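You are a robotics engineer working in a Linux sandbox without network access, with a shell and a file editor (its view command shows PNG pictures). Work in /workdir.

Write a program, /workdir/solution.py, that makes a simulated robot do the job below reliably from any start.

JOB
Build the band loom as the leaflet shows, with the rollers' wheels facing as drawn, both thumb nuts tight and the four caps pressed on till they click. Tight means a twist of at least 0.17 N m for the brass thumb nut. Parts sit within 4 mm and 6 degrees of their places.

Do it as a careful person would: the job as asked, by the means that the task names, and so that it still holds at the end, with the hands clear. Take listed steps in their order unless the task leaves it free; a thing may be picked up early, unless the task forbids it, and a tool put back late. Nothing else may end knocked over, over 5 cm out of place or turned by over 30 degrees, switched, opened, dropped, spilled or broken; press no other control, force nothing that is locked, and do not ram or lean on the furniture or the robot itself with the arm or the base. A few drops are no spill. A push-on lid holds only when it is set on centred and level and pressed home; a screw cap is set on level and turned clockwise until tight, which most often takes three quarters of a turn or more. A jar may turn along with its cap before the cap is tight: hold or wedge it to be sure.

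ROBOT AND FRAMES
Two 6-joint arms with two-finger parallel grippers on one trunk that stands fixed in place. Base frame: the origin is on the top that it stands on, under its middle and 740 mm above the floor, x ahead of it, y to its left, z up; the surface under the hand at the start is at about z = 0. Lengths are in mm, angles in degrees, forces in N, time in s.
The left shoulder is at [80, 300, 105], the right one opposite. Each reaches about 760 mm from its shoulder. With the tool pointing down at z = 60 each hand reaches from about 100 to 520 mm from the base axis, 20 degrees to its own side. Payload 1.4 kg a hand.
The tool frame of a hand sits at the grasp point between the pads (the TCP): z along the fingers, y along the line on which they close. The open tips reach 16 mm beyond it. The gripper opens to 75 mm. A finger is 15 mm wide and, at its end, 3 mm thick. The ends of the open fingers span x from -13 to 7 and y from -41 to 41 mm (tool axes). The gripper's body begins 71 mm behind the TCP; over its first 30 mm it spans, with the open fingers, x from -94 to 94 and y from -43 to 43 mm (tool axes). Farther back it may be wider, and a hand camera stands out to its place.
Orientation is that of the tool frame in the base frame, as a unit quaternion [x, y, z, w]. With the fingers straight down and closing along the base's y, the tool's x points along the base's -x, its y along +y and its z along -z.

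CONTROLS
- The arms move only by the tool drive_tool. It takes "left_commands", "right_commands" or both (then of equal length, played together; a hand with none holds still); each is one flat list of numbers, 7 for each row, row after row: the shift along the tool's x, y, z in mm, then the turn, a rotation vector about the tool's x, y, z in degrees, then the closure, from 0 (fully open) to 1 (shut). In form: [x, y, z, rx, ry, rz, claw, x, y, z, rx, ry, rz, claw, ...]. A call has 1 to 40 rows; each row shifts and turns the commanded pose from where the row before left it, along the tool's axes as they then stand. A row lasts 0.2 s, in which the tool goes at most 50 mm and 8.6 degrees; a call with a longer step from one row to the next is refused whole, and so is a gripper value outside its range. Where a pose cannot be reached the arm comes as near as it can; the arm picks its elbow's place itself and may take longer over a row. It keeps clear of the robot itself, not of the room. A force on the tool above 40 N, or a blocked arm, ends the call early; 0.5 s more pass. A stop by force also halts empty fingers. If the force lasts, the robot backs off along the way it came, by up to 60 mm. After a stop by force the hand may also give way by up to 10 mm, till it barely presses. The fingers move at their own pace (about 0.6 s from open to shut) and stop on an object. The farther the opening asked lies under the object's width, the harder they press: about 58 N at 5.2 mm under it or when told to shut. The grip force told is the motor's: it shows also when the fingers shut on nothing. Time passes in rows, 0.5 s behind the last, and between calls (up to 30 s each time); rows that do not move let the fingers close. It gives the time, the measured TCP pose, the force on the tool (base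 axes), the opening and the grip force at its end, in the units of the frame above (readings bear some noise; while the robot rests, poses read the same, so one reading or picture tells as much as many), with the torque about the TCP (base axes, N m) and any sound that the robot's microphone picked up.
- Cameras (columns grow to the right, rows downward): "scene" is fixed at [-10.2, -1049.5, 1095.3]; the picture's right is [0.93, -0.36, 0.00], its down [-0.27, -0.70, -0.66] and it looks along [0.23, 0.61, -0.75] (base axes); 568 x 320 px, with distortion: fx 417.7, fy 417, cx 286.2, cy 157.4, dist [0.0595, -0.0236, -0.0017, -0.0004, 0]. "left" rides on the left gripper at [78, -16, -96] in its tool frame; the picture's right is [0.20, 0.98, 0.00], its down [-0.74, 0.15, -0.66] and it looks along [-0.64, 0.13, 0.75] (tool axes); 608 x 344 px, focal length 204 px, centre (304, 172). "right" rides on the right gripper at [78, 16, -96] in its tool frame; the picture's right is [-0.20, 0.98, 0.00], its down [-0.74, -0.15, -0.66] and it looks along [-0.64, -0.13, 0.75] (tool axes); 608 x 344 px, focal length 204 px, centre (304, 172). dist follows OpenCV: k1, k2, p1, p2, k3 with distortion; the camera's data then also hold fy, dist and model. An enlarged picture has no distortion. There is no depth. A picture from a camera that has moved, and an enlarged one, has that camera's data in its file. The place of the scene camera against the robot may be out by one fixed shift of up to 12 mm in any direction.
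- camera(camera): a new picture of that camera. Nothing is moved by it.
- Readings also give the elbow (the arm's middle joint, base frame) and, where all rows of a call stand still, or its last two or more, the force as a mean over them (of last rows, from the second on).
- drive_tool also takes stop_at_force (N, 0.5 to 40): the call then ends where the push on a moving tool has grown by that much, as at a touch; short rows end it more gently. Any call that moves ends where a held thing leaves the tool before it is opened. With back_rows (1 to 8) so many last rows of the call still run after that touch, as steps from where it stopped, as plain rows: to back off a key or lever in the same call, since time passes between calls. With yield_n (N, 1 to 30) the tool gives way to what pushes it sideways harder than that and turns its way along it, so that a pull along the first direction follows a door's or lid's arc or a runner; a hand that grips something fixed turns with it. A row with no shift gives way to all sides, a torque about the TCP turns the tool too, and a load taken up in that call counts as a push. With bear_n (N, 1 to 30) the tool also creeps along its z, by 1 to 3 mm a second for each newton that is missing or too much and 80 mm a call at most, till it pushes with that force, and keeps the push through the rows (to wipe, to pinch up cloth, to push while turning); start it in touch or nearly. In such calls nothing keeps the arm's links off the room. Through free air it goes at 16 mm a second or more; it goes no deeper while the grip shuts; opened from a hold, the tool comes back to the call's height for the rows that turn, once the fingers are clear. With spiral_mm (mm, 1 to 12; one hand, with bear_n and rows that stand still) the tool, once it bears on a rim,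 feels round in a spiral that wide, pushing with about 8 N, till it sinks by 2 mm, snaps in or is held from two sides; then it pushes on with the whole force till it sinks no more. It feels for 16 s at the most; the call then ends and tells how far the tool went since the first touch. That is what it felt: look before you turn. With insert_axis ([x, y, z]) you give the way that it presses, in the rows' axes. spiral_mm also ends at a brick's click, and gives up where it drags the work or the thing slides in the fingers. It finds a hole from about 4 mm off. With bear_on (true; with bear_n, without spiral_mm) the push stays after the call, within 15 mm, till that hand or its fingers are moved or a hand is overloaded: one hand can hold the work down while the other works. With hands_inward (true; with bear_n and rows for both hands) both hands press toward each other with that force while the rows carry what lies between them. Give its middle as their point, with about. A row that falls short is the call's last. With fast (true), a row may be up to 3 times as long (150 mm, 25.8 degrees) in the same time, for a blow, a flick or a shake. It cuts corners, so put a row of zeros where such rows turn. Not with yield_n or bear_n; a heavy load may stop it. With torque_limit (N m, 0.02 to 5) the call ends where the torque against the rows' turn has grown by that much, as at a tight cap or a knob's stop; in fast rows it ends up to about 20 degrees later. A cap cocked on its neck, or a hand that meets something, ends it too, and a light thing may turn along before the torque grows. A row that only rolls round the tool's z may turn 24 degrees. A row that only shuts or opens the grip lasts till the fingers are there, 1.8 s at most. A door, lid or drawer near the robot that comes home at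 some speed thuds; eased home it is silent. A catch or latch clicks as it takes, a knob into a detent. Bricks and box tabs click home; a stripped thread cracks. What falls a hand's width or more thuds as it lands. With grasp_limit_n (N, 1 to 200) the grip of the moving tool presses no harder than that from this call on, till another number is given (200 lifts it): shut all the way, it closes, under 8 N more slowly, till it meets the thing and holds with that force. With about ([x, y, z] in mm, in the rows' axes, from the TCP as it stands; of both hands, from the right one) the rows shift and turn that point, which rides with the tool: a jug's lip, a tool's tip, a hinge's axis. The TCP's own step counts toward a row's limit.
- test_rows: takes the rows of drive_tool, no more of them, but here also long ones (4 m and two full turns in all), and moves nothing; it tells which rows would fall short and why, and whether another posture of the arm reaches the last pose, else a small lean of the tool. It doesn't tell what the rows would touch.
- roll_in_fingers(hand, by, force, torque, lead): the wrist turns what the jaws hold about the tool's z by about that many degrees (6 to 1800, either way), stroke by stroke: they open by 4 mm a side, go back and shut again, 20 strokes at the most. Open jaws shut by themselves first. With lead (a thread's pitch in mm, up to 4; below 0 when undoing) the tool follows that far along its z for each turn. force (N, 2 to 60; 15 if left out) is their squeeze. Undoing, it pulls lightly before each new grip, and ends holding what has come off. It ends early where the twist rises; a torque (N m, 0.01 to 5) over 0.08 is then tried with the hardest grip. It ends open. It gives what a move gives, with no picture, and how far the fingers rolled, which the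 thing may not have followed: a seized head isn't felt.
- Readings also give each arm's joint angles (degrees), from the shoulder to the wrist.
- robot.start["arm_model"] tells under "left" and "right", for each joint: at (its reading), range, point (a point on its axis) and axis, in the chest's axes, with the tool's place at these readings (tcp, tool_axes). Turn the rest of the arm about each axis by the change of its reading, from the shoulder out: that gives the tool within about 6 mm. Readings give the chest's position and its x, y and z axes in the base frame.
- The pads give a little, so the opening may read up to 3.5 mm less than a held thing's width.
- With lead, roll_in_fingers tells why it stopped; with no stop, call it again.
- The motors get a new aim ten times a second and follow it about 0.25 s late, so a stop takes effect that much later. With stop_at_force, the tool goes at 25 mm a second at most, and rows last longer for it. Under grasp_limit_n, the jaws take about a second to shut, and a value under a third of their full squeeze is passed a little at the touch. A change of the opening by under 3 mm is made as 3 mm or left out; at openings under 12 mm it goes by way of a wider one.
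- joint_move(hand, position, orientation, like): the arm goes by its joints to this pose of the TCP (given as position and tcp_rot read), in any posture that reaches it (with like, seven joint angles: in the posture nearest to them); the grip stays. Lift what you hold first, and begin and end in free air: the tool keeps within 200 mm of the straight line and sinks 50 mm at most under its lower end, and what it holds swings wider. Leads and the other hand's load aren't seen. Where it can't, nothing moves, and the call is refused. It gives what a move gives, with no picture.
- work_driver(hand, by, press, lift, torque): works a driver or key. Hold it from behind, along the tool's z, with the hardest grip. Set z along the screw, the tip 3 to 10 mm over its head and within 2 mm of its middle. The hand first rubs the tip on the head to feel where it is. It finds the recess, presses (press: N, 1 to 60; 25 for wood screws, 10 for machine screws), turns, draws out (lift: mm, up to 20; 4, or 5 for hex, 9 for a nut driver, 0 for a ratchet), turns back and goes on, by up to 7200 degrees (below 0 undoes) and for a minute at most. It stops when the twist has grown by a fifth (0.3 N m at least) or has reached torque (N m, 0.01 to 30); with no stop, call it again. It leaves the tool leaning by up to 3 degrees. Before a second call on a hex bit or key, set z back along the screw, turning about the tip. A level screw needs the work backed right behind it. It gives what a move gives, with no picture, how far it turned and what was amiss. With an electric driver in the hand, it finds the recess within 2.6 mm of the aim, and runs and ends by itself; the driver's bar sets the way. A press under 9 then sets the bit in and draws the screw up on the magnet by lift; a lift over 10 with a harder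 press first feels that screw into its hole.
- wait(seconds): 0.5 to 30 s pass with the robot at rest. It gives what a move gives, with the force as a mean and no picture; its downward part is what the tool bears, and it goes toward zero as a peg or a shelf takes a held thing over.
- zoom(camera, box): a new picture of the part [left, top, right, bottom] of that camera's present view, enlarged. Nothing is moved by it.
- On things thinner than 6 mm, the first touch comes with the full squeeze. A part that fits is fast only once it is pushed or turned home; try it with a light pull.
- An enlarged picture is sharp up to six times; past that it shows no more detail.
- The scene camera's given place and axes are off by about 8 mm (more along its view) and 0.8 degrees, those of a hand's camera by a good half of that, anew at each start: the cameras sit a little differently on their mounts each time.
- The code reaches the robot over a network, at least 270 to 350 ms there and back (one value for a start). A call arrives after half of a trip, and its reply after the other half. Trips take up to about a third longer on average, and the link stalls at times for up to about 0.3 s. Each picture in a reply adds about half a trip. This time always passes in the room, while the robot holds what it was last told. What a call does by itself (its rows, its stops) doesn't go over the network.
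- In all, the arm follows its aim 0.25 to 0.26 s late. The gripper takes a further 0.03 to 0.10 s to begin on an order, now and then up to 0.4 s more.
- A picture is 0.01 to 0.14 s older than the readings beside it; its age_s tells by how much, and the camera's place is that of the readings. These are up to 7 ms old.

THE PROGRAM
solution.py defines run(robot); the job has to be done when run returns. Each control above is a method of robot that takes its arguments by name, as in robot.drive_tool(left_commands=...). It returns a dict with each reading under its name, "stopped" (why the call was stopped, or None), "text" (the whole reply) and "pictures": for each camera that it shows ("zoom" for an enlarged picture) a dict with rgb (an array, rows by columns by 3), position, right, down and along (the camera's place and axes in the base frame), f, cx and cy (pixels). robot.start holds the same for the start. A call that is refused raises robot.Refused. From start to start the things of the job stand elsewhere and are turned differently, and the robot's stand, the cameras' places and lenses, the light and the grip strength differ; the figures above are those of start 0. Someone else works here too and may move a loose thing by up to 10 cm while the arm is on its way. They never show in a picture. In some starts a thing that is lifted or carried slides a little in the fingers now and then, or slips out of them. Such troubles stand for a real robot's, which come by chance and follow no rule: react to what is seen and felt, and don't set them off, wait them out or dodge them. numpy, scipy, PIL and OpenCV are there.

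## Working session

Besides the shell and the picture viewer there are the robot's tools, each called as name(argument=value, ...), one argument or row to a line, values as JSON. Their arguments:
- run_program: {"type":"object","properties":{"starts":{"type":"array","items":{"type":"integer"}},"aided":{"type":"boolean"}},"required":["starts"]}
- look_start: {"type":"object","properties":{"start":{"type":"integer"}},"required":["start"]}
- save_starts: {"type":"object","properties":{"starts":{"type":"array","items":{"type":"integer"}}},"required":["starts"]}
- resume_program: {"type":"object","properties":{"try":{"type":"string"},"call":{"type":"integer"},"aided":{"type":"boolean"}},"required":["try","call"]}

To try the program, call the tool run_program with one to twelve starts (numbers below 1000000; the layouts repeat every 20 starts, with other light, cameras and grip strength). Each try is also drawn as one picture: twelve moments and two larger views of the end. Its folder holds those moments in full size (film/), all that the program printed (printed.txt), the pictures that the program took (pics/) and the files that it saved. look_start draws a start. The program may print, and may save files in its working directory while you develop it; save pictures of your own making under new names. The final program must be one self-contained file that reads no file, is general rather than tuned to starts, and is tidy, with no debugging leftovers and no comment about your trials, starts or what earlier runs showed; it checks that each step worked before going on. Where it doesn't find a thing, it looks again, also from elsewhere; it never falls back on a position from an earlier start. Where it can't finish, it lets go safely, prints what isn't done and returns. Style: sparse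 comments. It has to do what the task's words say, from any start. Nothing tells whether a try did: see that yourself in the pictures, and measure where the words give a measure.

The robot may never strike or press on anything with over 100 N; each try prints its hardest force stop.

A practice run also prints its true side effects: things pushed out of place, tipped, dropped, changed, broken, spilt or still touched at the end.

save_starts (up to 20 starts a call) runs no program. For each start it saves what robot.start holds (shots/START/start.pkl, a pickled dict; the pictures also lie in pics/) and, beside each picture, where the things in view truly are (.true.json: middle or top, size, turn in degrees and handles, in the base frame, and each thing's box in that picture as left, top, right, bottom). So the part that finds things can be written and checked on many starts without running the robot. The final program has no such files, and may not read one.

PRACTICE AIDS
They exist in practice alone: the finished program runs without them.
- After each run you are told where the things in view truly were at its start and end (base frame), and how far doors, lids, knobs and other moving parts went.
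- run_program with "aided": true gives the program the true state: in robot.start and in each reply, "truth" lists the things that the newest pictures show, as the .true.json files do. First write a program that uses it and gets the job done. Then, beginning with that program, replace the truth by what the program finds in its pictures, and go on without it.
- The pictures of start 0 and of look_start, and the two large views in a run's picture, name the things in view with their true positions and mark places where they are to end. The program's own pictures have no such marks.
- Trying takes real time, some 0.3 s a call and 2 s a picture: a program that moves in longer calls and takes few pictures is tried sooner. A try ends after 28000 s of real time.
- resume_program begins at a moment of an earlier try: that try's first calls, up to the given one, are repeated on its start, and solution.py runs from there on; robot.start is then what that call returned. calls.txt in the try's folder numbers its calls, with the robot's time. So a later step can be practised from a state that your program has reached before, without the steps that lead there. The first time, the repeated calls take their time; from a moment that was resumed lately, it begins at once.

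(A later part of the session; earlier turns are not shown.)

```bash
cd /workdir && cat src/h_hand.py
```

```text
class Stroke:
    """Moves a tool up and down over the pose T, and learns by how much the joints lag on the way down."""

    def __init__(self, hand, T):
        self.hand, self.T, self.asked = hand, T, 0.0
        down = self.angles(0) - self.angles(20)
        self.moving = abs(down) > 0.6
        self.lead = np.sign(down) * hand.FRICTION * self.moving

    def angles(self, height):
        q = self.hand.arm.angles(shifted(self.T, height * Z), self.hand.way)
        if self.hand.chain.margin(q) < -2:
            raise Trouble("out of reach")
        return q

    def offset(self):
        return ((self.hand.tool - self.T) @ self.hand.in_tool)[:3, 3]

    def height(self):
        return self.offset()[2]

    def miss(self):
        """How far the part's foot is off sideways, at its worst corner."""
        corners = self.hand.load.kind.shape.corners()
        here, there = (apply(T @ self.hand.in_tool, corners) for T in (self.hand.tool, self.T))
        return norm((here - there)[there[:, 2] < there[:, 2].min() + 6, :2]).max()

    def go(self, *heights):
        commands = [self.hand.cmd]
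        for height in heights:
            commands += self.hand.rows([commands[-1], self.angles(height) + self.lead], 4.5, 3)
            commands.append(commands[-1])
        self.asked = heights[-1]
        self.hand.send(commands[1:])

    def steer(self, T, gain, nudge=np.zeros(3)):
        """Takes a new aim, moved by the nudge in x, y and yaw."""
        self.lead += gain * (self.angles(self.asked) - self.hand.q)
        T = T @ self.hand.in_tool
        self.T = pose(T[:3, 3] + nudge * (1, 1, 0), rot(Z, 0.5 * nudge[2]) @ T[:3, :3]) @ inv(self.hand.in_tool)
        self.lead = np.where(self.moving, self.lead, self.hand.lead_to(self.angles(self.asked)))
        log("steer", self.height(), "miss", self.miss())

    def sink(self, depth):
        """Goes down, with a light push, for as long as the part follows."""
        while True:
            before = self.height()
            self.go(max(before - 11, -depth))
            log("  sink", before, self.height(), self.miss(), self.hand.force)
            if self.asked == -depth or before - self.height() < 2.5:
                return

    def press(self, force):
        q = self.angles(0)
        q = q + force * self.hand.bearing(q)
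        self.hand.send(self.hand.rows([self.hand.cmd, q], 4.5, 3) + [q])

    def click(self, most):
        """Presses harder and harder, and eases off again, till a click is heard."""
        for force in (*range(11, most, 3), 8):
            if not self.hand.clicked:
                self.press(force)
                log("  press", force, self.hand.force, self.hand.clicked)
        return self.hand.clicked


class Handler(Workshop):
    """Picks parts up, carries them and feels them into their places."""

    def sight_part(self, hand, part, shift, turn):
        """Corrects the pose of a part that lies before the hand; marks it as lost if it isn't there."""
        kind, T, covers = part.kind, part.pose, self.things(part)
        view = hand.look(apply(T, kind.shape.corners() + shift * np.sign(kind.shape.corners())))
        for wide in (False, True):
            if wide:
                middle, yaws = apply(T, kind.mark) * (1, 1, 0), np.arange(-24, 25, 8)
                T = match(view, kind, pose(T[2, 3] * Z, T[:3, :3]), middle, 24, covers, yaws)[1]
                if T is None:
                    break
            fit = Fit(view.pictures, kind.shape, inv(view.camera) @ T, resting_spread(T, shift, turn, 2, 1), view.hidden(covers))
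            colour, _ = colour_match(view, kind, fit.pose, covers)
            log("part", kind.name, round(fit.score, 2), fit.count, round(colour, 2), untwist(inv(part.pose) @ view.camera @ fit.pose), show=(view, fit))
            if fit.score > 0.68 and colour > 0.4 or fit.score > 0.92 and fit.count > 40:
                part.pose = view.camera @ fit.pose
                return
        part.lost = True
        raise Trouble(f"the {kind.name} is not where it was")

    def sight_load(self, view):
        """Measures how the held part sits in the fingers, where it may have slid."""
        hand, fits = view.hand, []
        if not hand.holds(hand.hold.width):
            raise Trouble(f"the {hand.load.kind.name} is not held as it should be")
        for slack in (0.6, 2.5):
            spread = adjoint(inv(hand.in_tool)) @ np.diag([2.5 * slack, 0.5, 2.5 * slack, 0.7, 3 * slack, 0.7])
            fits.append(Fit(view.pictures, hand.load.kind.shape, inv(hand.mount) @ hand.in_tool, spread, view.hidden(self.things())))
        fit = fits[int(fits[1].score > fits[0].score + 0.06)]
        log("load", [round(f.score, 2) for f in fits], fit.count, untwist(hand.mount @ fit.pose @ inv(hand.in_tool)), show=(view, fit))
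        if fit.score < 0.55:
            raise Trouble(f"the {hand.load.kind.name} is not seen in the fingers")
        hand.in_tool = hand.mount @ fit.pose

    def load_points(self, hand):
        return apply(hand.tool @ hand.in_tool, hand.load.kind.shape.corners())

    def pick(self, part, grip):
        hand, planned = grip.hand, part.pose
        self.park(self.hands[hand is self.left])
        self.travel(hand, hand.angles(backed(planned @ grip.pose, grip.stand_off)), 75)
        self.sight_part(hand, part, 5, 4)
        if gap(planned, part.pose)[0] > 12 or gap(planned, part.pose)[1] > 12:
            raise Trouble(f"the {part.kind.name} lies otherwise than planned")
        hand.sync()
        hand.line(backed(part.pose @ grip.pose, grip.stand_off - 15))
        self.sight_part(hand, part, 2, 2)
        T = part.pose @ grip.pose
        hand.line(backed(T, grip.stand_off - 18), opening=grip.opening)
        hand.line(backed(T, 1.5))
        hand.settle(T, 0.8, 0.6)
        hand.set_opening(0)
        log("shut", hand.opening, untwist(inv(T) @ hand.tool))
        if not hand.holds(grip.width):
            self.let_go(hand, grip)
            raise Trouble(f"the fingers missed the {part.kind.name}")
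        centred = inv(grip.pose)
        hand.load, hand.hold, hand.clicked = part, grip, False
        hand.in_tool = shifted(centred, (inv(hand.tool) @ part.pose - centred)[:3, 3] * (1, 0, 1))
        hand.line(shifted(hand.tool, 40 * Z))
        self.sight_load(hand.look(self.load_points(hand)))

    def let_go(self, hand, grip):
        hand.relax()
        hand.load = None
        hand.set_opening(grip.opening)
        hand.line(backed(hand.tool, grip.stand_off))

    def set_down(self, hand, T):
        """Stands the held part on the table."""
        part = hand.load
        self.travel(hand, hand.angles(shifted(T @ inv(hand.in_tool), 30 * Z)))
        self.sight_load(hand.look(self.load_points(hand)))
        stroke = Stroke(hand, T @ inv(hand.in_tool))
        stroke.go(20, 8)
        stroke.steer(stroke.T, 0.8)
        stroke.go(-5)
        log("down", stroke.height())
        stands = hand.tool @ hand.in_tool
        part.pose = flat(*stands[:2, 3], T[2, 3], yaw_of(stands @ inv(T))) @ pose(R=T[:3, :3])
        self.let_go(hand, hand.hold)
        self.sight_part(hand, part, 3, 3)

    def aim(self, hand, goal):
        """Looks at the base and the held part together; gives the tool's pose that puts the part at the goal."""
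        around = apply(self.base, goal[:3, 3] * (1, 1, 0) + block((-45, 45), (-45, 45), (DECK,)))
        view = hand.look(np.r_[self.load_points(hand), around])
        self.sight_load(view)
        base = self.sight_base(view)
        log("off", untwist(inv(base @ goal) @ hand.tool @ hand.in_tool))
        return base @ goal @ inv(hand.in_tool)

    def insert(self, hand, goal, step):
        """Feels the held part in. Where it lands on a rim, it is lifted and aimed anew, away from the side that it landed on."""
        self.travel(hand, hand.angles(shifted(self.base @ goal @ inv(hand.in_tool), (step.entry + 25) * Z)))
        hand.sync()
        stroke, level, bias, presses = Stroke(hand, self.aim(hand, goal)), step.entry, np.zeros(3), 0
        for k in range(24):
            nudge = bias + self.random.normal(size=3) * np.clip(0.12 * (k - 3), 0, 0.8)
            stroke.go(*level + np.array((18, 6) if level > step.entry - 3 else (8, 4)))
            stroke.steer(self.aim(hand, goal), 0.8 if k < 2 else 0.5, nudge)
            if stroke.miss() > 1.5 + norm(nudge[:2]) and k % 4 < 3:
                continue
            stroke.sink(step.depth)
            stroke.T = self.aim(hand, goal)
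            level = min(stroke.height(), step.entry)
            bias = np.clip(0.8 * bias - 0.4 * stroke.offset() * (1, 1, 0), -1, 1)
            log("sunk", level, bias)
            if level < step.inside:
                presses += 1
                if step.kind is not CAP or stroke.click(min(21 + 3 * presses, 36)):
                    return stroke
        raise Trouble(f"the {hand.load.kind.name} does not go in")

    def sight_fitted(self, hand, part):
        """Measures a built-in part against the base: (its pose on the base, its pose as seen)."""
        shape = part.kind.shape
        view = hand.look(apply(self.place_of(part), shape.corners() * 1.3))
        base = self.sight_base(view)
        spread = resting_spread(part.goal, 1.2, 0.01 if part.kind is NUT else 1, 3, 1.2)
        fit = Fit(view.pictures, shape, inv(view.camera) @ base @ part.goal, spread, view.hidden(self.things(part)))
        seen = view.camera @ fit.pose
        log("fitted", part.kind.name, fit.score, fit.count, untwist(inv(base) @ seen), show=(view, fit))
        if fit.score < 0.6:
            part.pose, part.goal, part.lost = self.place_of(part), None, True
            raise Trouble(f"the {part.kind.name} is not in its place")
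        return inv(base) @ seen, seen
```

```bash
cd /workdir && cat src/d_arm.py src/g_plan.py
```

```text
class Trouble(Exception):
    """A step did not work; the job looks again and tries anew."""


class Stopped(Trouble):
    """The robot ended a move early."""


class Refusal(Trouble):
    """The robot did not take a call."""


class BaseMoved(Trouble):
    """The loom's base is not where it was last seen."""


class View:
    """Pictures from one place of a hand's camera, the most enlarged first."""

    def __init__(self, hand, pictures):
        self.hand, self.pictures, self.q, self.way = hand, pictures, hand.q, hand.way
        self.gripper = gripper_shape(round(hand.opening))

    @property
    def camera(self):
        return self.hand.arm.tool(self.q, self.way) @ self.hand.mount

    def outline(self, picture, solids, T):
        """The pixels that these solids cover, at the pose T in the camera's frame."""
        mask = np.zeros(picture.size[::-1], np.uint8)
        for _, corners in solids:
            P = apply(T, corners)
            if (P[:, 2] > 5).sum() > 2:
                pixels = np.clip(picture.project(P[P[:, 2] > 5]), -1e4, 1e4)
                cv2.fillConvexPoly(mask, cv2.convexHull(np.rint(pixels * 8).astype(np.int32)), 1, shift=3)
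        return mask

    def blind(self, picture):
        """The pixels that the gripper covers, and the picture's rim."""
        mask = self.outline(picture, self.gripper.solids, inv(self.hand.mount))
        mask[:2] = mask[-2:] = mask[:, :2] = mask[:, -2:] = 1
        return cv2.dilate(mask, np.ones((1 + 2 * int(picture.f / 90),) * 2)) > 0

    def toned(self, picture, tone):
        """The pixels whose redness, blueness and brightness lie within these bounds."""
        rgb = cv2.GaussianBlur(picture.rgb, (0, 0), 0.7) / self.hand.white + 0.02
        values = np.log(np.dstack([rgb[..., ::2] / rgb[..., 1:2], rgb.max(2)]))
        return cv2.inRange(values, *np.transpose(tone).astype(float)) > 0

    def hidden(self, things=()):
        """A test for points in the camera's frame that the fingers or these things cover."""
        mount, camera = self.hand.mount, self.camera
        covers = [(self.gripper, mount, 1.5)] + [(shape, inv(T) @ camera, 1.5) for shape, T in things]
        return lambda P: np.any([shape.hides(T[:3, 3], apply(T, P), grow) for shape, T, grow in covers], axis=0)


class Hand:
    """One arm. It keeps track of the commanded joint angles and leads them by the joints' friction."""
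    FRICTION = np.array([0.22, 0.55, 0.55, 0.28, 0.44, 0.37])
    STIFFNESS = np.array([1400, 1400, 1400, 220, 250, 200])  # N mm for a degree

    def __init__(self, robot, name):
        start = robot.start
        self.robot, self.name, self.side = robot, name, 1 if name == "left" else -1
        self.chain = Chain(start["arm_model"][name], np.array(start["chest position"]))
        self.arm = Kinematics(self.chain)
        self.q, self.way = np.delete(start[name + "_joint angles"], 2), np.zeros(6)
        self.clicked = False
        self.read(start)
        self.cmd, self.synced, self.claw = self.q, False, 0.0
        self.load = self.hold = self.in_tool = None
        self.mount = self.told_mount = inv(self.chain.fk(self.q)) @ camera_pose(start["pictures"][name])
        self.white = np.ones(3)

    @property
    def tool(self):
        return self.arm.tool(self.q, self.way)

    def pass_through(self, q):
        self.way, self.q = np.clip(self.way + (q - self.q) / 0.15, -1, 1), q

    def read(self, reply):
        told = np.delete(reply[self.name + "_joint angles"], 2)
        q = self.chain.ik(pose(reply[self.name + "_position"], self.chain.fk(told)[:3, :3]))
        self.pass_through(told if q is None or abs(q - told).max() > 1 else q)
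        self.opening = reply[self.name + "_opening"]
        self.force, self.torque = (np.array(reply[self.name + k]) for k in ("_wrist_force", "_ft_torque"))

    def call(self, control, **arguments):
        """Calls the robot and listens for a cap's click."""
        try:
            reply = getattr(self.robot, control)(**arguments)
        except self.robot.Refused as refusal:
            raise Refusal(str(refusal)) from None
        self.clicked |= bool(re.search(r"heard:.*(snap|click)", reply["text"]))
        return reply

    def sync(self):
        """Sets the robot's command, which creeps away over many rows, to the one kept here."""
        T = self.chain.fk(self.cmd)
        with contextlib.suppress(Refusal):
            self.read(self.call("joint_move", hand=self.name, position=T[:3, 3].tolist(), like=np.insert(self.cmd, 2, 0).tolist(),
                                orientation=Rotation.from_matrix(T[:3, :3]).as_quat().tolist()))
            self.synced = True

    def send(self, commands, claws=None, **options):
        """Plays commanded joint angles, one set a row."""
        claws = [self.claw] * len(commands) if claws is None else claws
        for first in range(0, len(commands), 40):
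            rows, T, batch = [], self.chain.fk(self.cmd), commands[first:first + 40]
            for q, claw in zip(batch, claws[first:]):
                step, T = inv(T) @ self.chain.fk(q), self.chain.fk(q)
                rows += [*untwist(step).round(4).tolist(), float(claw)]
            reply = self.call("drive_tool", **{self.name + "_commands": rows}, **options)
            self.claw, lag = rows[-1], self.q
            for q in batch[:-1] if not reply["stopped"] else ():
                lag = np.clip(lag, q - self.FRICTION, q + self.FRICTION)
                self.pass_through(lag)
            self.read(reply)
            self.cmd = batch[-1]
            if reply["stopped"] or "out of reach" in reply["text"]:
                self.cmd, self.synced = self.q, "now the measured one" in reply["text"]
                raise Stopped(reply["stopped"] or "out of reach")

    def rows(self, path, step, turn=7.0):
        """Joint angles along a path, no more than step mm and turn degrees apart."""
        rows = []
        for a, b in zip(path, path[1:]):
            poses = [self.chain.fk(a + (b - a) * t) for t in np.linspace(0, 1, 5)]
            far, angle = 4 * np.max([gap(A, B) for A, B in zip(poses, poses[1:])], axis=0)
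            count = int(np.ceil(max(far / step, angle / turn, abs(b - a).max() / (1.3 * turn), 0.01)))
            rows += [a + (b - a) * (k + 1) / count for k in range(count)]
        return rows

    def led(self, rows):
        """The commands that make the joints follow these rows in spite of their friction."""
        commands, last, lead = [], self.q, np.clip(self.cmd - self.q, -self.FRICTION, self.FRICTION)
        for q in rows:
            moving = abs(q - last) > 0.04
            lead, last = np.where(moving, np.sign(q - last) * self.FRICTION, lead), np.where(moving, q, last)
            commands.append(last + lead)
        return commands

    def bearing(self, q):
        """How far the command must lie beyond each joint for a push of one newton straight down."""
        return -np.degrees(self.chain.fk(q)[2, :3] @ self.chain.jacobian(q)[:3]) / self.STIFFNESS

    def follow(self, path, step=36.0, opening=None, turn=6.0, push=0, **options):
        if not self.synced:
            self.sync()
        commands = [q + push * self.bearing(q) if push else q for q in self.led(self.rows([self.q, *path], step, turn))]
        if opening is not None:
            self.claw = 1 - opening / 75
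        self.send(self.rows([self.cmd, commands[0]], 46, 8.3) + commands[1:], **options)

    def leaning(self, T):
        """T, leant about the TCP as far as the stop of the wrist asks."""
        for _ in range(4):
            q = self.arm.angles(T)
            if q is None or q[3] < 86.3:
                break
            T = pose(T[:3, 3], rot(rot(Z, self.chain.sign * q[0]) @ Y, 0.6 * (86 - q[3])) @ T[:3, :3])
        return T

    def angles(self, T):
        T = self.leaning(T)
        q = self.arm.angles(T, self.way)
        if self.chain.margin(q) < -3:
            raise Trouble("out of reach")
        return self.arm.angles(T, np.clip(self.way + (q - self.q) / 0.15, -1, 1))

    def line(self, T, step=12.0, **options):
        """Moves the true tool straight to T."""
        start = self.tool
        count = int(np.ceil(max(gap(start, T)[0] / min(step, 20), gap(start, T)[1] / 5, 0.01)))
        self.follow([self.angles(blend(start, T, (k + 1) / count)) for k in range(count)], step * 1.3, **options)

    def lead_to(self, goal):
        """How far the commands must lie beyond these angles to bring the resting joints there."""
        error, lag = goal - self.q, self.cmd - self.q
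        seen = np.clip(abs(lag), 0.6 * self.FRICTION, 2.2 * self.FRICTION)
        lead = np.sign(error) * np.where(lag * error > 0, seen, np.minimum(seen, self.FRICTION))
        return np.where(abs(error) > 0.025, lead, 0.8 * lag - error)

    def settle(self, T, mm=0.6, degrees=0.4, tries=4):
        """Corrects the free tool till it rests at T."""
        for _ in range(tries):
            far, angle = gap(self.tool, T)
            if far < mm and angle < degrees:
                return True
            goal = self.angles(T)
            wrist = np.r_[0, 0, 0, (abs(goal - self.q) < degrees / 3)[3:]].astype(bool)
            goal = np.where(wrist, self.q, goal)
            J = self.chain.jacobian(goal)[:3, :3]
            goal[:3] += np.linalg.solve(J, (inv(self.arm.tool(goal, self.way)) @ T)[:3, 3] * wrist.any())
            q = goal + self.lead_to(goal)
            self.send(self.rows([self.cmd, q], 12) + [q])
        return gap(self.tool, T)[0] < mm

    def relax(self):
        """Takes the push off whatever the tool bears on."""
        if self.synced:
            self.send(self.rows([self.cmd, self.q], 6) + [self.q])
        else:
            self.sync()

    def set_opening(self, opening):
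        self.claw = 1 - opening / 75
        self.send([self.cmd])

    def holds(self, width):
        return -4 < self.opening - width < 2.5

    def frame(self, points):
        """The box of the camera's picture round these points, if that is worth enlarging."""
        P = apply(inv(self.tool @ self.mount), points)
        pixels = P[:, :2] / np.maximum(P[:, 2:], 10) * FOCAL + PICTURE / 2
        low, high = np.clip(pixels.min(0), 0, PICTURE), np.clip(pixels.max(0), 0, PICTURE)
        size = PICTURE * np.clip(((high - low + 16) / PICTURE).max(), 0.2, 1)
        corner = np.clip((low + high - size) / 2, 0, PICTURE - size)
        return [int(v) for v in (*corner, *(corner + size))] if size[0] < 0.8 * PICTURE[0] else None

    def look(self, points=None):
        """Takes the whole picture and an enlarged one round these points; anew if the hand moved in between."""
        box = None if points is None else self.frame(points)
        for _ in range(3):
            data = [self.call("zoom", camera=self.name, box=box)["pictures"]["zoom"]] if box else []
            data.append(self.call("camera", camera=self.name)["pictures"][self.name])
            if gap(camera_pose(data[0]), camera_pose(data[-1]))[0] < 0.5:
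                break
        q = self.chain.ik(camera_pose(data[-1]) @ inv(self.told_mount))
        if q is not None and abs(q - self.q).max() < 5:
            self.pass_through(q)
        return View(self, [Picture(d) for d in data])

    def fit_mount(self):
        """Finds how the camera truly sits, from the outline of the open fingers."""
        view = self.look(apply(self.tool, block((6,), (-55, 55), (15, -40))))
        spread = adjoint(self.told_mount) @ np.diag([2.5, 2.7, 5, 0.3, 0.3, 0.3])
        fit = Fit(view.pictures, finger_edges(self.opening), inv(self.told_mount), spread)
        if fit.score > 0.6:
            self.mount = inv(fit.pose)
        return fit.score > 0.6


class Obstacles:
    """Convex solids in the world, and the clearance that an arm has from them."""

    def __init__(self, things):
        planes, boxes = [], []
        for shape, T in things:
            for faces, corners in shape.solids:
                normal, corners = faces[:, :3] @ T[:3, :3].T, apply(T, corners)
                planes.append(np.c_[normal, faces[:, 3] - normal @ T[:3, 3]])
                boxes.append((corners.min(0), corners.max(0)))
        self.planes, self.boxes = planes, np.array(boxes)

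    def distance(self, points, limit=25.0, table=True):
        least = min(limit, points[:, 2].min()) if table else limit
        near = (self.boxes[:, 0] < points.max(0) + limit) & (self.boxes[:, 1] > points.min(0) - limit)
        for k in np.flatnonzero(near.all(1)):
            outside = np.maximum(self.boxes[k, 0] - points, points - self.boxes[k, 1]).max(1)
            close = outside < least
            if close.any():
                faces = (points[close] @ self.planes[k][:, :3].T + self.planes[k][:, 3]).max(1)
                least = min(least, np.maximum(faces, outside[close]).min())
        return least

    def clearance(self, hand, q, points):
        """points ride with the tool; the forearm and wrist are added as a row of balls."""
        joints, T = hand.chain.frames(q + hand.arm.zero)
        joints = apply(hand.arm.foot, joints)
        balls = np.r_[np.linspace(joints[2], joints[3], 5), joints[4:5]]
        return min(self.distance(apply(hand.arm.foot @ T @ hand.arm.seat, points)), self.distance(balls, 70) - 45)

    def along(self, hand, path, points, wanted, give_up):
        """By how much a path falls short of the wanted clearance, which narrows toward tight ends."""
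        rows = [path[0]] + hand.rows(path, 14, 4)
        ends = [self.clearance(hand, q, points) - 1.5 for q in (path[0], path[-1])]
        worst = 0.0
        for k in sorted(range(len(rows)), key=lambda k: k % 4):
            need = min(wanted, ends[0] + 2 * k, ends[1] + 2 * (len(rows) - 1 - k))
            room = self.clearance(hand, rows[k], points)
            worst = max(worst, need - room if room > min(3, *ends) else wanted)
            if worst >= give_up:
                break
        return worst

    def route(self, hand, start, goal, points, wanted=16.0):
        """A joint path that lifts the hand, and swerves, as far as needed."""
        best = (np.inf, None)
        for path in itertools.islice(detours(hand, start, goal), 400):
            short = self.along(hand, path, points, wanted, min(best[0], wanted))
            if short <= 0:
                return path
            best = min(best, (short, path), key=lambda v: v[0])
        if best[0] > wanted - 6:
            raise Trouble("no free way")
        return best[1]


def detours(hand, start, goal):
    """Joint paths from start to goal, the plainest first."""
    random, back = np.random.default_rng(0), np.eye(6)[1]
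    for a, b in sorted(itertools.product((0, 6, 13, 22, 34), repeat=2), key=lambda ab: sum(ab) + 0.1 * max(ab)):
        yield [start] + [start - a * back] * (a > 0) + [goal - b * back] * (b > 0) + [goal]
    lifted = [[hand.arm.angles(hand.leaning(shifted(hand.arm.tool(q), h * Z))) for h in (10, 40, 80)] for q in (start, goal)]
    while True:
        a, b = (poses[random.integers(3)] for poses in lifted)
        a, b = (end if hand.chain.margin(q) < 1 else q for q, end in ((a, start), (b, goal)))
        via = a + (b - a) * random.beta(0.6, 0.6, 6) + random.normal((0, -8, 0, -8, 0, 0), (8, 12, 12, 15, 8, 20))
        if hand.chain.margin(via) > 3:
            yield [start, a, via, b, goal]
# Where the pads may take each kind of part: their middle, the line they close on, the width there and a cost.
HOLDS = {
    BAR: [((0, y, 1), axis, width, abs(y) / 8) for y in (0, -16, 16, -32, 32) for axis, width in ((X, 22), (Z, 12))],
    NUT: [((0, 0, 2.6), rot(Z, a) @ X, 25, 0) for a in range(0, 180, 15)],
    POST: [((0, 0, 0), Y, 12, 0), ((0, 0, -8), X, 50, 3)],
    CAP: [((0, 0, 4), Y, 22, 0), ((0, 0, 4), X, 32, 1), ((0, 0, 13), X, 32, 6)],
    COMB: [((0, y, z), X, 8, abs(y) / 10 + (z - 5) / 15) for y in (0, -18, 18) for z in (5, 20)],
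    PACK: [((0, 0, 8), Y, 12, 0), ((0, 0, 18), Y, 12, 1), ((0, 0, 8), X, 58, 6)],
    **{kind: [((0, y, 0), X, width, abs(y + 6) / 12) for y in (-6, -22, 10, 22)] for kind, width in ((GREEN, 26), (RED, 32))},
}
FINGERTIP = block((-6, 7), (0,), (15.5,))


class Grip:
    """A hand's pose in the frame of the part that it holds."""

    def __init__(self, hand, kind, T, width, merit=0.0):
        self.hand, self.kind, self.pose, self.width, self.merit = hand, kind, T, width, merit
        self.opening = min(75, width + 16)
        self.stand_off = 38 - apply(inv(T), kind.shape.corners())[:, 2].min()


def nut_grip(hand, tilt):
    return Grip(hand, NUT, backed(pose(2.6 * Z, rot(Y, tilt) @ DOWN), 11.4), 25)


def tool_poses(kind, T, floor):
    """The ways in which a tool may stand on a part at T with its tips over the floor: (cost, pose, width)."""
    for centre, axis, width, cost in HOLDS[kind]:
        axis = T[:3, :3] @ axis
        if abs(axis[2]) > 0.25:
            continue
        down = axis * axis[2] - Z
        for y, tilt in itertools.product((axis, -axis), range(-56, 57, 8)):
            z = rot(y, tilt) @ down / norm(down)
            tool = pose(apply(T, centre), np.c_[np.cross(y, z), y, z])
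            back = max(4, (apply(tool, FINGERTIP)[:, 2].min() - floor - 2) / z[2])
            if back < 12.5:
                yield cost + abs(tilt) / 16 + (tilt / 32) ** 2, inv(T) @ tool @ pose(-back * Z), width


class Planner:
    """Chooses the hand, the grip and, if one grip can't do it, a place to set the part down on the way."""

    def __init__(self, shop, part, step):
        self.shop, self.part, self.kind = shop, part, part.kind
        self.goal, self.rise = shop.base @ step.goal, step.entry + 18
        self.obstacles, self.sweeps = shop.obstacles(shop.left, part, arms=False), {}

    def sweep(self, hand, tilt, rise):
        """How far a hand, tilted so, can turn the nut at the goal in one stroke, and the yaw at which it begins."""
        if (hand, tilt, rise) not in self.sweeps:
            grip, places = nut_grip(hand, tilt), [flat(*self.goal[:3, 3], -10 * k) for k in range(36)]
            free = [self.ease(grip, T, 8) > -3 for T in places] * 2 + [False]
            runs = sorted(((free.index(False, k) - k, k) for k in range(36) if free[k]), reverse=True)
            count, k = next((run for run in runs if self.ease(grip, places[run[1]], rise) > -3), (0, 0))
            self.sweeps[hand, tilt, rise] = min(200, 10 * count - 20), -10 * k
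        return self.sweeps[hand, tilt, rise]

    def turning_grip(self, hands):
        """The grip that turns the nut best: (grip, span, yaw)."""
        hand, tilt = max(itertools.product(hands, (0, 8, 16, 24, -8, -16, -24)), key=lambda v: self.sweep(*v, 8)[0] - 3 * abs(v[1]))
        return nut_grip(hand, tilt), *self.sweep(hand, tilt, 8)

    def ease(self, grip, T, rise=24, least=-np.inf):
        """Zero if the grip has all the room it wants at a part at T and up to rise above; less if it is tight, or -inf."""
        hand, tool = grip.hand, T @ grip.pose
        at = hand.arm.angles(tool)
        margin = hand.chain.margin(at)
        if margin >= 2:
            margin = min(margin, hand.chain.margin(hand.arm.angles(shifted(tool, rise * Z))))
        ease = -max(0, 9 - margin) * 0.6
        if margin < 2 or ease <= least:
            return -np.inf
        before = hand.arm.angles(hand.leaning(backed(tool, grip.stand_off)))
        if hand.chain.margin(before) < 1:
            return -np.inf
        points = gripper_points(round(grip.opening))
        tips = points[:, 2] > 5
        room = self.obstacles.clearance(hand, at, points[~tips])
        shut = gripper_points(round(grip.width))
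        if room < 2.5 or self.obstacles.clearance(hand, at, np.r_[points[tips], shut[shut[:, 2] > -15]]) < 0.5:
            return -np.inf
        room = min(room, self.obstacles.clearance(hand, before, gripper_points(75)))
        return ease - max(0, 8 - room) * 0.8 if room > 2.5 else -np.inf

    def grips(self, T):
        found, bottom = [], apply(T, self.kind.shape.corners())[:, 2].min()
        floor = max(bottom, self.shop.floor(T[:3, 3]))
        T = shifted(T, min(floor - bottom, 5) * Z)
        for cost, G, width in tool_poses(self.kind, T, min(floor, bottom + 5)):
            for hand in self.shop.hands:
                grip = Grip(hand, self.kind, G, width)
                grip.merit = self.ease(grip, T) - cost
                found += [grip] * bool(grip.merit > -np.inf)
        return sorted(found, key=lambda grip: -grip.merit)

    def placing(self, grip, T, final, least=-np.inf):
        """The easiest way to set a gripped part at T or a pose that looks the same: (ease, pose)."""
        best = (least, None)
        if final and self.kind is NUT:
            tilt = 8 * round(np.degrees(np.arcsin(grip.pose[2, 0])) / 8)
            span, yaw = self.sweep(grip.hand, tilt, self.rise) if abs(tilt) <= 32 and grip.pose[2, 2] < 0 else (0, 0)
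            yaw -= yaw_of(grip.pose @ inv(nut_grip(grip.hand, tilt).pose))
            return (span / 40 - 5, flat(*T[:3, 3], yaw)) if span > 50 else best
        for twin in self.kind.twins:
            tool = T @ twin @ grip.pose
            if tool[2, 2] < -0.5 and abs(tool[2, 1]) < (0.15 if self.kind in (GREEN, RED) else 0.4):
                swing = gap(tool, self.part.pose @ grip.pose)[1] / 120 + (1 + tool[2, 2]) * 2
                ease = self.ease(grip, T @ twin, self.rise if final else 24, best[0] + swing) - swing
                best = max(best, (ease, T @ twin), key=lambda v: v[0])
        return best

    def direct(self, grips, T, final):
        """The best of these grips for carrying the part to T: (merit, grip, pose)."""
        best = (-np.inf, None, None)
        for grip in grips:
            if grip.merit > best[0]:
                ease, place = self.placing(grip, T, final, best[0] - grip.merit)
                if place is not None and grip.merit + ease > best[0]:
                    best = (grip.merit + ease, grip, place)
        return best

    def free_spots(self):
        """Clear places on the table, first those that both hands reach best."""
        spots = grid((150, 450), (-260, 200), 20)
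        ring = np.c_[circle(1, 16), np.zeros(16)] * np.ptp(self.kind.shape.corners(), axis=0).max() / 2
        rated = []
        for spot in spots:
            room = self.obstacles.distance(spot + np.r_[ring, ring / 2] + 8 * Z, 45, False)
            far = max(norm(spot - hand.arm.foot[:3, 3] - hand.chain.foot) for hand in self.shop.hands)
            rated += [(2 * room - far, spot)] * bool(room > 15)
        return [spot for _, spot in peaks(rated, 60, 3)]

    def stations(self):
        """For each free spot, the poses in which the part may be set down there."""
        rests = self.kind.rests[:1] if tilt_of(self.part.pose) < 120 or self.kind is not CAP else self.kind.rests[1::2]
        for spot in self.free_spots():
            yield [flat(*spot, yaw) @ rest for rest in rests for yaw in range(0, 360, 30)
                   if yaw == 0 or self.kind is not NUT and (yaw < 180 or self.kind in (GREEN, RED) or rest[2, 2] < 0.5)]

    def choose(self, grips):
        """The first move toward the goal with one of these grips: (grip, where the part goes, whether that is the goal)."""
        merit, grip, place = self.direct(grips, self.goal, True)
        best = (merit + (12 if self.kind is COMB else 5), grip, place, True)
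        for poses in self.stations() if best[0] < 0 else ():
            for T in poses:
                merit, grip, place = self.direct(grips, T, False)
                if merit > best[0]:
                    onward = self.grips(T)
                    merit += self.direct(onward, self.goal, True)[0] if T[2, 2] > 0.5 else max([g.merit for g in onward], default=-np.inf)
                    best = max(best, (merit, grip, place, False), key=lambda v: v[0])
            if best[0] > -6:
                break
        log("plan", self.kind.name, self.part.pose[:3, 3].round(), best[1] and (best[1].hand.name, "final" if best[3] else best[2][:2, 3].round(), round(float(best[0]), 1), round(180 - tilt_of(best[1].pose)), best[1].width))
        return best[1:]
```

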